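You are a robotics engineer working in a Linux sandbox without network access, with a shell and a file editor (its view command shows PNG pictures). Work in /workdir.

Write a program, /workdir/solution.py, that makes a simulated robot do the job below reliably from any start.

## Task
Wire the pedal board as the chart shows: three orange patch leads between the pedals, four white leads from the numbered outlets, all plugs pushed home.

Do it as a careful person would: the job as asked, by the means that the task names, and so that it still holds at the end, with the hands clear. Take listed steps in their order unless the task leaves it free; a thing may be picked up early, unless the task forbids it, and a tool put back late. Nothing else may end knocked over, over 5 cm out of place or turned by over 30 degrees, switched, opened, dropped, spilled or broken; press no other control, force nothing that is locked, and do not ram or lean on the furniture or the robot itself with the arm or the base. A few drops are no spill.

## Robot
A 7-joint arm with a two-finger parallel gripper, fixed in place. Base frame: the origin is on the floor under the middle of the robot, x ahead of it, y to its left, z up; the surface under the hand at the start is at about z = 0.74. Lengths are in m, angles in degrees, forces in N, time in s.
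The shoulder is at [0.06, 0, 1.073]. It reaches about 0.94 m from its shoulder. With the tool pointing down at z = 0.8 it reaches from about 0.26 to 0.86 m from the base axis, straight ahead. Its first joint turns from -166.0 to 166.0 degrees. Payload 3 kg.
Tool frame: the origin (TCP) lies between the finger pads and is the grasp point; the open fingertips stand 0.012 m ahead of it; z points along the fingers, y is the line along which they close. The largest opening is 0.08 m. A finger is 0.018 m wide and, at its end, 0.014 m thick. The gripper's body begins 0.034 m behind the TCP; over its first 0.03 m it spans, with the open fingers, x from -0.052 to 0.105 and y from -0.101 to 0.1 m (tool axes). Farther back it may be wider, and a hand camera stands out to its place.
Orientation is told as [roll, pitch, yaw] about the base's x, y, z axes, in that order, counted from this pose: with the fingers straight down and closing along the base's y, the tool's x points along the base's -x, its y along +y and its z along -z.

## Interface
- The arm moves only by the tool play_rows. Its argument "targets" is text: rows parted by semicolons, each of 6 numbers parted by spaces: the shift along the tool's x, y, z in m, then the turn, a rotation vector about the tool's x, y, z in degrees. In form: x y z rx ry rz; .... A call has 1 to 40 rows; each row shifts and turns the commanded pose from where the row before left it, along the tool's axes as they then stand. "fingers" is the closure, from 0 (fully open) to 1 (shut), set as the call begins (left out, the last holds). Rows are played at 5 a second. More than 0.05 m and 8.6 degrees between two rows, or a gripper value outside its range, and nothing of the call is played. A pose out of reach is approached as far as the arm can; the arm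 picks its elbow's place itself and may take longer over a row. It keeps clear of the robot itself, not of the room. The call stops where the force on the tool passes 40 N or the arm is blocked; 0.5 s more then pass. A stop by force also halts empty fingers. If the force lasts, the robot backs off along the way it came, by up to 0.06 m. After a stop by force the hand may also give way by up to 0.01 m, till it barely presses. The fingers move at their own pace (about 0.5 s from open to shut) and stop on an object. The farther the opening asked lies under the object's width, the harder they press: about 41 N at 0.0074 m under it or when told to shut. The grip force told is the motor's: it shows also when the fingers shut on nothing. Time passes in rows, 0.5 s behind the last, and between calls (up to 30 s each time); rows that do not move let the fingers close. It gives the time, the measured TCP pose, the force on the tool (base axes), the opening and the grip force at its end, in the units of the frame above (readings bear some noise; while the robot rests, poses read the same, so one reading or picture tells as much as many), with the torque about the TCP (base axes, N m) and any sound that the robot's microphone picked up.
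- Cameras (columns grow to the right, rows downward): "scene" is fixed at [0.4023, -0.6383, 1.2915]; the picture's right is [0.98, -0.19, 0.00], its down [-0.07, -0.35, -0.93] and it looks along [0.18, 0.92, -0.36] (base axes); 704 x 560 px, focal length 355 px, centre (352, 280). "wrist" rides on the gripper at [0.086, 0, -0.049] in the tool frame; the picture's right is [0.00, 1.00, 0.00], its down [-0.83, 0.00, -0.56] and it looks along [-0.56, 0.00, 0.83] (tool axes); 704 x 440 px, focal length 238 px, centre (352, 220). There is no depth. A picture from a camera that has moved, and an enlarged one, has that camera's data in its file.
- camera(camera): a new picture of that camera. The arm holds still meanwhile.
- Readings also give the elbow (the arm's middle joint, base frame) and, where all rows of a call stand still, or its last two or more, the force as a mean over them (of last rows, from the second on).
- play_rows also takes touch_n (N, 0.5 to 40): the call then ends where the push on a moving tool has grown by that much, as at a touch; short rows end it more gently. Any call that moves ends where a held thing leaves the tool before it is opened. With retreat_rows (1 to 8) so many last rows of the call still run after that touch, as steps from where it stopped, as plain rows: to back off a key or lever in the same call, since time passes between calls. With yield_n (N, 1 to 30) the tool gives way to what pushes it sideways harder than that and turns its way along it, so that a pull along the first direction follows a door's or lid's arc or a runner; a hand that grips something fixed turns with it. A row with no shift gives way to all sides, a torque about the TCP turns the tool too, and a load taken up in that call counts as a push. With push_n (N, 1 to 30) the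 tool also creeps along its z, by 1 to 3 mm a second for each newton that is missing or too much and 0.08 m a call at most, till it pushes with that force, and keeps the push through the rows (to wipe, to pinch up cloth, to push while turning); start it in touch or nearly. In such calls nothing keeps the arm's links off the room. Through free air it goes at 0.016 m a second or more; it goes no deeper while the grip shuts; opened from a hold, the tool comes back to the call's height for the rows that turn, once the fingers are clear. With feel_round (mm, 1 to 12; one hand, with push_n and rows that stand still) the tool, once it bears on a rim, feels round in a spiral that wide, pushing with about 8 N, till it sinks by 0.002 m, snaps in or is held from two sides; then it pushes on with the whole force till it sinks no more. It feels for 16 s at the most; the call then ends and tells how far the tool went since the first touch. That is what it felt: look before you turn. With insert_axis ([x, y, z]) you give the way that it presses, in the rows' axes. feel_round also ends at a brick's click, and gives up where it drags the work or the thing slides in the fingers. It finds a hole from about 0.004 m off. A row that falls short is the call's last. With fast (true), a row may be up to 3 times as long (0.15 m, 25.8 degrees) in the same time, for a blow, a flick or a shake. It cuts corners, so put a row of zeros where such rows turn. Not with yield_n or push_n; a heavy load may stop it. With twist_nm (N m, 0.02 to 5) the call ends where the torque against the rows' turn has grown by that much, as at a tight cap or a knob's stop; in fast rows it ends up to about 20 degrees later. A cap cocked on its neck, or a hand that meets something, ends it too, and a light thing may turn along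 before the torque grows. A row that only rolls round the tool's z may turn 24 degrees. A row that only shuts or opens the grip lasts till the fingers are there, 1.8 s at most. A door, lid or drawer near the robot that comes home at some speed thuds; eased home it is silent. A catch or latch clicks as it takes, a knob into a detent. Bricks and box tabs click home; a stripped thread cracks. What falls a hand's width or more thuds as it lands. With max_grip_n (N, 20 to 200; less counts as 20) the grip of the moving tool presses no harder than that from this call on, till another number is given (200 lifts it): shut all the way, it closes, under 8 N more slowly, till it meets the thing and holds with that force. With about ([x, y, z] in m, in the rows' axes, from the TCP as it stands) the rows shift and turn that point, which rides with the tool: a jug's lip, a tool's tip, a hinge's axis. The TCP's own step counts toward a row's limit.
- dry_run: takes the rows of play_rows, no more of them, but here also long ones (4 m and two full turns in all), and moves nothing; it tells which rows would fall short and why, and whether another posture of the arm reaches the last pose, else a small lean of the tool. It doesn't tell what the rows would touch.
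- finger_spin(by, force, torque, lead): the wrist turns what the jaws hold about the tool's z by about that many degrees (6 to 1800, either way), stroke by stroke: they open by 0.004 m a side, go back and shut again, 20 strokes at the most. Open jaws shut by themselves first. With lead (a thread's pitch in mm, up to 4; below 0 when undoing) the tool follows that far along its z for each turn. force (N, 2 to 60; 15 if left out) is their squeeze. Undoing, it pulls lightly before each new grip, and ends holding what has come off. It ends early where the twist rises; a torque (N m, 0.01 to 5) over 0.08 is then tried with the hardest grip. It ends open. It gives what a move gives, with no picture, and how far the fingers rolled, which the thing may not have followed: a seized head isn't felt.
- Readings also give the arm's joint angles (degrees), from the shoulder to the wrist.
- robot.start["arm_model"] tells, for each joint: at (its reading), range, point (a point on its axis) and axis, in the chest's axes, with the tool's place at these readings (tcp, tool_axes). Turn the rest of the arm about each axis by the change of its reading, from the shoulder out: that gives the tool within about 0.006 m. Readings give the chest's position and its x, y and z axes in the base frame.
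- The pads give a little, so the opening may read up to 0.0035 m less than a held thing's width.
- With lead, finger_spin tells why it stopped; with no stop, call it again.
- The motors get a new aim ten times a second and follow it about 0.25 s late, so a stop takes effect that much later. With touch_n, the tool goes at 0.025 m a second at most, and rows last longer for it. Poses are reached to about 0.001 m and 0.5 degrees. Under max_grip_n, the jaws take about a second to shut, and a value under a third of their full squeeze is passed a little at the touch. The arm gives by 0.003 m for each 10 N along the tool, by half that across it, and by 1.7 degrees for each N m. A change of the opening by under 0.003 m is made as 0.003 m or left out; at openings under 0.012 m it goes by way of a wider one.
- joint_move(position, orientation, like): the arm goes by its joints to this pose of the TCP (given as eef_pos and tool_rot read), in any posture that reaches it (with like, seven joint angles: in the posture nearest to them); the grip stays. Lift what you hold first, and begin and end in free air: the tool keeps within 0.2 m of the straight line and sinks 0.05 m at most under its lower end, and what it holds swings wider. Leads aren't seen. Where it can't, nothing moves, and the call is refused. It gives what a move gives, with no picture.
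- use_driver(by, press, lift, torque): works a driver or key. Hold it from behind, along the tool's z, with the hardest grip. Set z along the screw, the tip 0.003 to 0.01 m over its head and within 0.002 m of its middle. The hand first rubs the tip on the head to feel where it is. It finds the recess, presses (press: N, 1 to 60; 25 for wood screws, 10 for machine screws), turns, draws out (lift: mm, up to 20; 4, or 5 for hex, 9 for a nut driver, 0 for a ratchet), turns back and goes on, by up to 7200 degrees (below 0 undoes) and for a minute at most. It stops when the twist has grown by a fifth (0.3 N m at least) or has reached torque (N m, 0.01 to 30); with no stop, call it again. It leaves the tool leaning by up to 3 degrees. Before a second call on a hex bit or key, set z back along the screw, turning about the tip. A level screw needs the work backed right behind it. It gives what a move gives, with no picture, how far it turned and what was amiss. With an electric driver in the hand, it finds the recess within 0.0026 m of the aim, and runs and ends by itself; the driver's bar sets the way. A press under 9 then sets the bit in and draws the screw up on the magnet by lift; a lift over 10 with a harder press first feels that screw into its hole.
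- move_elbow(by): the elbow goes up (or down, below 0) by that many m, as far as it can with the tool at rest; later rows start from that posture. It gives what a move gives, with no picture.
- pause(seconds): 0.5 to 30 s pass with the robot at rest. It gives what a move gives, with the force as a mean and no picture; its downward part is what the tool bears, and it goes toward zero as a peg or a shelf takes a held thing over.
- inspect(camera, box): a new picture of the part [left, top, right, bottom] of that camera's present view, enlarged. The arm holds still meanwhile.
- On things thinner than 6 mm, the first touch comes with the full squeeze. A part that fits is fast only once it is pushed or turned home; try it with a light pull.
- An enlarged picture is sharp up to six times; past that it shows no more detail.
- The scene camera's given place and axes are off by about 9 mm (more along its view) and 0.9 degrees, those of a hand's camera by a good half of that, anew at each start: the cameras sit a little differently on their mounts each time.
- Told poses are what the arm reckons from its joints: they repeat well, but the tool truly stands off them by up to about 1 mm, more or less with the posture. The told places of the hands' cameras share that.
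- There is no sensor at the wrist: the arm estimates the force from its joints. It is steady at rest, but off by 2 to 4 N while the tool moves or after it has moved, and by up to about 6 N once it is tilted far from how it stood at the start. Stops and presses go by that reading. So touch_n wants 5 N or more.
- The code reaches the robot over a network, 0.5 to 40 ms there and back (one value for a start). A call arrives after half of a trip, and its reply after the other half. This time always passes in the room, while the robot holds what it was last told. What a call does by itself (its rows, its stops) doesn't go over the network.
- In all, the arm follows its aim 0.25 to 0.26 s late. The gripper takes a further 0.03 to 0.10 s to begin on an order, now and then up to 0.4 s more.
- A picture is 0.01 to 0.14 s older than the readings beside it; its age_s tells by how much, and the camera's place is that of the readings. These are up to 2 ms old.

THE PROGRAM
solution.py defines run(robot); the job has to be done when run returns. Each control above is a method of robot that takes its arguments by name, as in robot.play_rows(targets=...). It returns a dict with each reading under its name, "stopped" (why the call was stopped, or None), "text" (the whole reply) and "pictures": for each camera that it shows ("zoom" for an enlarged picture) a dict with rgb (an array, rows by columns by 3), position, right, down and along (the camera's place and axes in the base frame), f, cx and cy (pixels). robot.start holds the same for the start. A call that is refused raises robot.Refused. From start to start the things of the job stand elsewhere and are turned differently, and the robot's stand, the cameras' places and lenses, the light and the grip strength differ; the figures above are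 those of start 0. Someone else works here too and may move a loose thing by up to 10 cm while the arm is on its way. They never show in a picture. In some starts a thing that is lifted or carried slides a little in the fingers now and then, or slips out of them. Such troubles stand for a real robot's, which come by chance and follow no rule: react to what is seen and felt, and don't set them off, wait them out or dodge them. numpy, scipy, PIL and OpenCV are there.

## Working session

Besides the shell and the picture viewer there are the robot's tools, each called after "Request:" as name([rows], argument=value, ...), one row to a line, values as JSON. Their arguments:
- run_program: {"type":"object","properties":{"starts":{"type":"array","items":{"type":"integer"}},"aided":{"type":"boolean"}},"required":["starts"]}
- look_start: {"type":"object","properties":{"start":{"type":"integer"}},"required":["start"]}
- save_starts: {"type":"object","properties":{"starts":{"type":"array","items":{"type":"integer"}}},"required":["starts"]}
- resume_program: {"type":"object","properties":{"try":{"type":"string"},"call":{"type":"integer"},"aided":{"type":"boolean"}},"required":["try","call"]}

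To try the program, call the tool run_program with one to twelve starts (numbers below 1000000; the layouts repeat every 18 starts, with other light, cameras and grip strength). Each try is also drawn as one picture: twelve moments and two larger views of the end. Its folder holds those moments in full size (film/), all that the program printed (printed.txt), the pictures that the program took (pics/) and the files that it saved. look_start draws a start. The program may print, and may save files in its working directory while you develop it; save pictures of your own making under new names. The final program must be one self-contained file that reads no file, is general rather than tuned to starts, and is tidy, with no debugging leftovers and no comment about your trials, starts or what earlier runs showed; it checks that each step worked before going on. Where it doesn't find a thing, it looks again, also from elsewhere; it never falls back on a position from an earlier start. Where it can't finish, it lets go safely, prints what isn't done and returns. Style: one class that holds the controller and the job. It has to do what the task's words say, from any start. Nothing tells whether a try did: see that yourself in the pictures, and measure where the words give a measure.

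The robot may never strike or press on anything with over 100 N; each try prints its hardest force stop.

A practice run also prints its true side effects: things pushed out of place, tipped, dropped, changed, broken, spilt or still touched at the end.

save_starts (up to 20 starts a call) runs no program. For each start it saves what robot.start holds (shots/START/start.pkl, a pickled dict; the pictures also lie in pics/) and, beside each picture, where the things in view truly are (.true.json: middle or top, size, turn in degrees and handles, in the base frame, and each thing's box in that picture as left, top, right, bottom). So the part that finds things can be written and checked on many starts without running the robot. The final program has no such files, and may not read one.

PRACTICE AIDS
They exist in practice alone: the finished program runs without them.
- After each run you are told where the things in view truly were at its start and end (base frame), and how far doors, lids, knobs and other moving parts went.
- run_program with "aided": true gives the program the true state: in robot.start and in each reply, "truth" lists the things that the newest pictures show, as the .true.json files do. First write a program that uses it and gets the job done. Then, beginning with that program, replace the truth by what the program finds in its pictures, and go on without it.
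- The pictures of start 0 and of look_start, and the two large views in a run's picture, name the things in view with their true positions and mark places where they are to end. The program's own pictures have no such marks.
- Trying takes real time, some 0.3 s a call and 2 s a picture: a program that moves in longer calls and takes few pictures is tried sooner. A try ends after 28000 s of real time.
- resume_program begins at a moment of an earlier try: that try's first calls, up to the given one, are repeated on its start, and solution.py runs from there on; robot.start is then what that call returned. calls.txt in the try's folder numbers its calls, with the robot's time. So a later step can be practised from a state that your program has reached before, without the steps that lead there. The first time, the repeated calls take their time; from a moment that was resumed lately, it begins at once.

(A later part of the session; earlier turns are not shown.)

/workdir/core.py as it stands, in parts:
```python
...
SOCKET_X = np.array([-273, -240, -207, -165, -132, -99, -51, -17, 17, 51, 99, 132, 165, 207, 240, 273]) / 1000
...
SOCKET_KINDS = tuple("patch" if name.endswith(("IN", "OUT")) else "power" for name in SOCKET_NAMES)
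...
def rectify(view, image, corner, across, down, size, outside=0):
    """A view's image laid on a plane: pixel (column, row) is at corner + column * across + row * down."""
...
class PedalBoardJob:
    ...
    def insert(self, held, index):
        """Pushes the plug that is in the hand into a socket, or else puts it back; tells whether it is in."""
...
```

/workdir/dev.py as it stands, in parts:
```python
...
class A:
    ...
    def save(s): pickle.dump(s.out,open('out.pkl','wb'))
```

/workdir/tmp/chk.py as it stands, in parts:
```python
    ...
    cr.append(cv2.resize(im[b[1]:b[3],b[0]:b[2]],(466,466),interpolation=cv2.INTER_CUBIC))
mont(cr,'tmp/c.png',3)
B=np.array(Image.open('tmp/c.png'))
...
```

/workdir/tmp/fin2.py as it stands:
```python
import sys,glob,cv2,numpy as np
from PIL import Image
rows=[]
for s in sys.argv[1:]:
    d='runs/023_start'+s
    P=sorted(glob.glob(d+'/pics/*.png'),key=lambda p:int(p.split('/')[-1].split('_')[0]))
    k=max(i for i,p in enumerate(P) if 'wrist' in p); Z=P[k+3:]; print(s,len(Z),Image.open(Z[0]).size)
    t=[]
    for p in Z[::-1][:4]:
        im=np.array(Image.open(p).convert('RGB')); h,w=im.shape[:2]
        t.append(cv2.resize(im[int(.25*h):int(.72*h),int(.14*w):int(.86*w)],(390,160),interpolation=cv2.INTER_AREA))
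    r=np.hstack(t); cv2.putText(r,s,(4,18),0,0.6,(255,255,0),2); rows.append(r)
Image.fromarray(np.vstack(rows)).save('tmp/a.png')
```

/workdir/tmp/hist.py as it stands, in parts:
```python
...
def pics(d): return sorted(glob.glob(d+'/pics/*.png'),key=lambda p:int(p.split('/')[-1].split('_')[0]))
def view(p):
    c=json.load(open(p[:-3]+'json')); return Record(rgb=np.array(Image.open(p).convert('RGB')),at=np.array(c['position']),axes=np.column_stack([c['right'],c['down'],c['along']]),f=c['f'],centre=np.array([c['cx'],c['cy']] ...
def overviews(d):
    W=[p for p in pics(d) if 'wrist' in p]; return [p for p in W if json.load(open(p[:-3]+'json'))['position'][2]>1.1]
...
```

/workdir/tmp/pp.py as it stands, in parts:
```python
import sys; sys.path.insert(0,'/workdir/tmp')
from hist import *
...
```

```bash
cd /workdir && cat > tmp/seat2.py <<'E'
import numpy as np,sys; sys.path.insert(0,'/workdir')
from core import SOCKET_X,SOCKET_KINDS
T={141:"w196,777,351,618 o224,759,253,729 w270,699,327,641 o299,682,438,540 w399,569,456,512",
142:"w193,728,353,572 o222,710,252,680 w270,652,328,596 o298,633,440,496 w401,524,459,468",
143:"w473,630,527,570 o428,690,457,659 w401,710,549,544 o501,610,633,463 w595,494,650,433",
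144:"w330,591,391,538 o279,647,311,619 w250,663,417,516 o361,575,509,445 w468,471,529,417",
145:"w175,789,323,622 o203,769,231,738 w247,707,301,647 o275,688,406,540 w346,596,494,430",
146:"w288,714,349,660 o237,768,269,741 w207,785,374,637 o318,697,466,566 w399,614,566,467",
147:"w333,609,389,551 o286,668,316,638 w258,687,413,527 o361,590,499,448 w460,478,517,419",
148:"w208,685,361,524 o236,667,265,637 w282,608,338,549 o310,588,445,444 w384,498,536,335",
149:"w322,750,479,593 o351,732,381,703 w399,674,455,617 o614,469,644,440 w529,545,585,487",
150:"w257,740,413,581 o285,722,315,692 w333,664,390,606 o361,645,500,505 w438,558,593,399",
151:"w768,281,773,58 o777,248,778,206 w772,173,772,92 o780,140,784,-57 w774,-10,777,-91",
154:"w383,685,544,531 o411,667,442,639 w461,610,519,555 o490,593,632,455 w568,508,729,353"}
chart={(2,3),(5,10),(12,13),(1,7),(4,6),(8,14),(9,11)}
for s,t in T.items():
    P=np.array([[float(v) for v in g[1:].split(',')] for g in t.split()]).reshape(-1,2); K=np.array([g[0]=='o' for g in t.split() for _ in (0,1)])
    u=np.linalg.svd(P-P.mean(0))[2][0]; u*=-np.sign(u[1]); n=np.array([-u[1],u[0]]); x,y=P@u,P@n
    x+=-240-x.min(); idx=[int(np.abs(SOCKET_X*1e3-v).argmin()) for v in x]; W=[tuple(sorted(idx[i:i+2])) for i in range(0,10,2)]
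    A=np.c_[x,np.ones(10),K]; c=np.linalg.lstsq(A,y,rcond=None)[0]; r=y-A@c
    print(s,W,all(w in chart for w in W),'offset %.1f residual %.1f..%.1f'%(c[2],r.min(),r.max()))
E
python3 tmp/seat2.py; sed -i 's/023_start/026_start/' tmp/fin2.py
cat > tmp/fin3.py <<'E'
import sys; sys.path.insert(0,'/workdir/tmp')
from hist import *
t=[]
for d in sorted(glob.glob('runs/026_*')):
    O=overviews(d); v=view(O[-1]); f=view(O[1]); V=[view(p) for p in O[1:]]
    P=pics(d); k=P.index(O[-1]); z=[view(p) for p in P[k+1:k+3]]
    mid=(np.array([cv2.norm(np.zeros(1))]*0),)
    r=v.axes[:,0]*[1,1,0]; r/=np.linalg.norm(r); g=np.cross(r,[0,0,1.])
    home=np.median([w.at for w in V],0); c=np.r_[home[:2],0.76]-0.33*r-0.04*g
    im=rectify(v,v.rgb,c,0.0015*r,0.0015*g,(440,190))
    cv2.putText(im,'%s  %d looks'%(d[-3:],sum(np.linalg.norm(w.at-home)<0.04 for w in V)),(4,16),0,0.5,(255,255,0),1); t.append(im)
Image.fromarray(np.vstack([np.hstack(t[i:i+3]) for i in range(0,12,3)])).save('tmp/c.png')
E
python3 tmp/fin3.py; python3 tmp/fin2.py 141 142 143 144 145 146 >/dev/null && cp tmp/a.png tmp/b.png && python3 tmp/fin2.py 147 148 149 150 151 154 | tr '\n' ' '; md5sum solution.py
```

```text
141 [(1, 7), (2, 3), (4, 6), (5, 10), (9, 11)] True offset 7.9 residual -1.0..0.8
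142 [(1, 7), (2, 3), (4, 6), (5, 10), (9, 11)] True offset 6.7 residual -1.2..0.7
143 [(4, 6), (2, 3), (1, 7), (5, 10), (9, 11)] True offset 7.5 residual -0.8..0.3
144 [(4, 6), (2, 3), (1, 7), (5, 10), (9, 11)] True offset 7.7 residual -0.7..0.5
145 [(1, 7), (2, 3), (4, 6), (5, 10), (8, 14)] True offset 7.9 residual -0.4..0.3
146 [(4, 6), (2, 3), (1, 7), (5, 10), (8, 14)] True offset 7.6 residual -0.7..0.5
147 [(4, 6), (2, 3), (1, 7), (5, 10), (9, 11)] True offset 7.2 residual -0.5..0.6
148 [(1, 7), (2, 3), (4, 6), (5, 10), (8, 14)] True offset 7.3 residual -1.1..1.0
149 [(1, 7), (2, 3), (4, 6), (12, 13), (9, 11)] True offset 7.8 residual -0.4..1.0
150 [(1, 7), (2, 3), (4, 6), (5, 10), (8, 14)] True offset 7.3 residual -0.8..0.8
151 [(1, 7), (2, 3), (4, 6), (5, 10), (9, 11)] True offset 8.2 residual -0.7..1.3
154 [(1, 7), (2, 3), (4, 6), (5, 10), (8, 14)] True offset 6.9 residual -0.7..0.6
147 4 (704, 440) 148 4 (704, 440) 149 4 (704, 440) 150 4 (704, 440) 151 4 (704, 440) 154 4 (704, 440) 51cac7418c887d18a790c8a7d368a58e  solution.py
```

View /workdir/tmp/c.png

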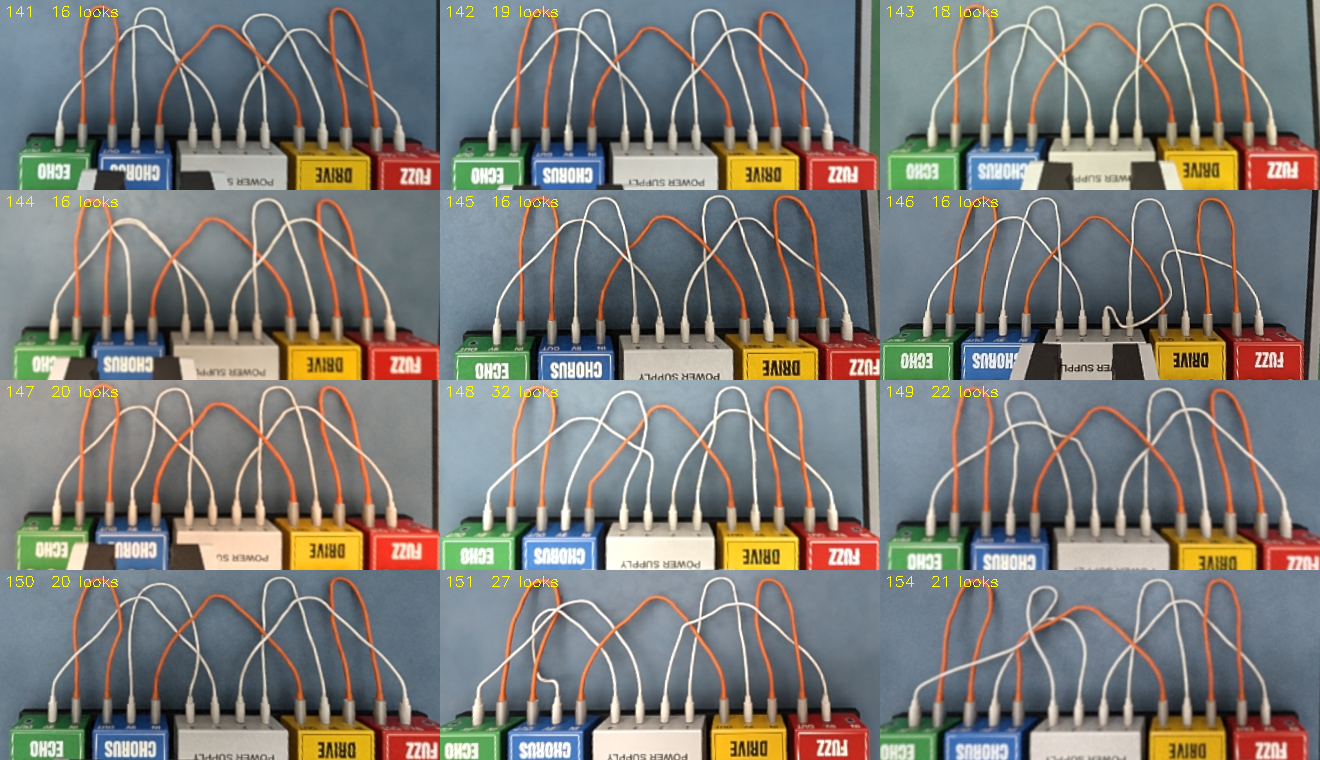

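View /workdir/tmp/b.png

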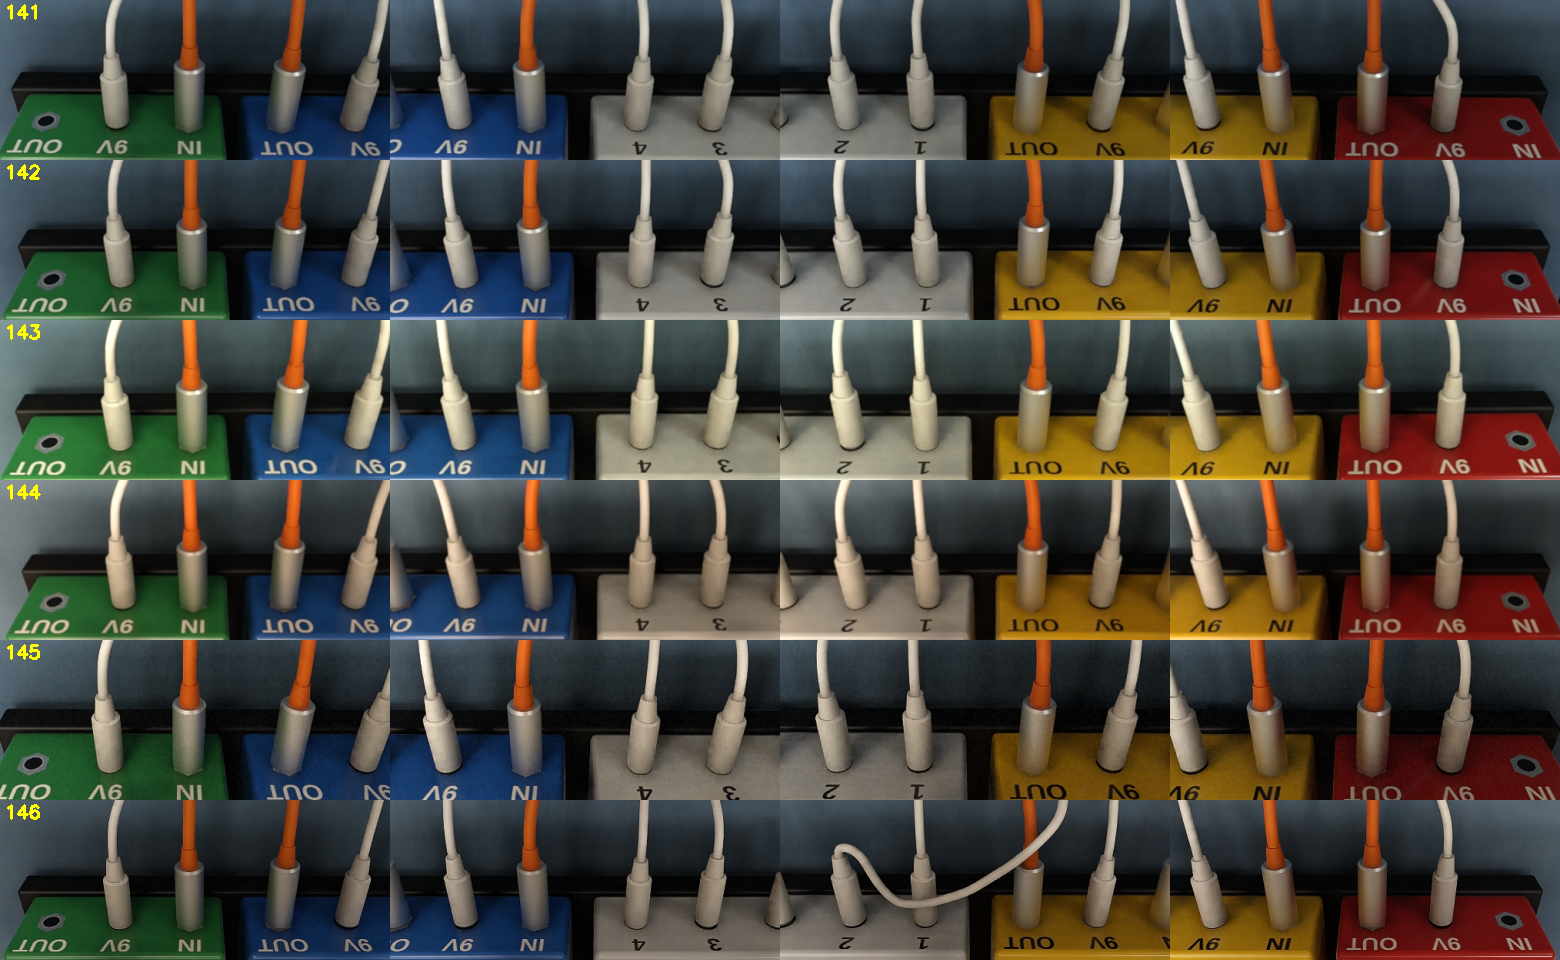

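View /workdir/tmp/a.png

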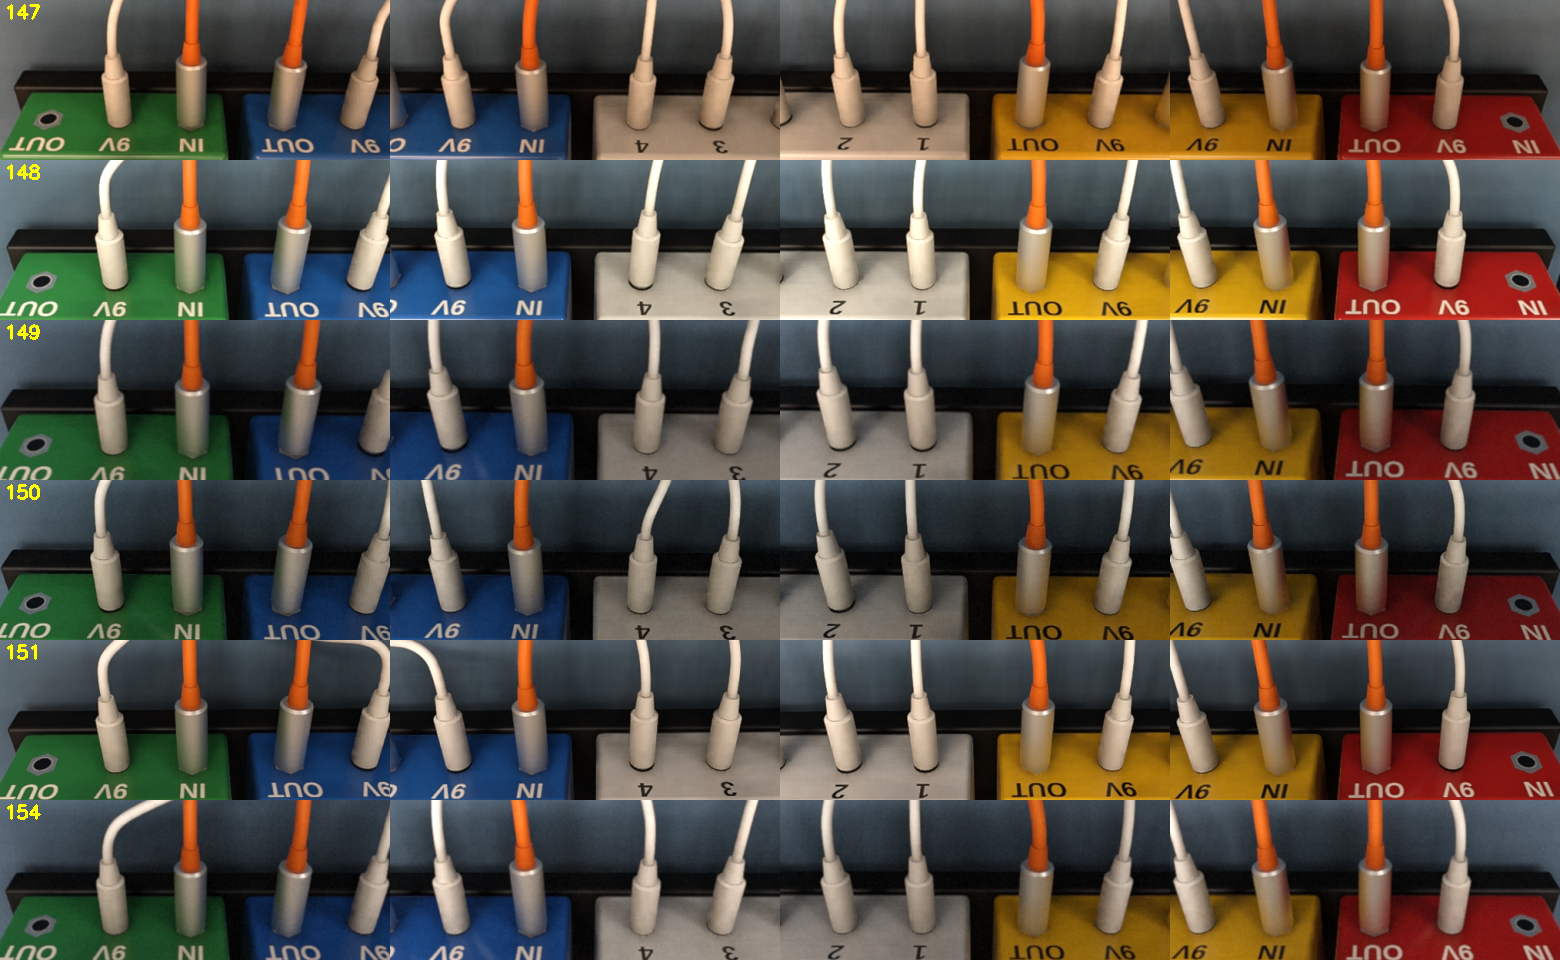

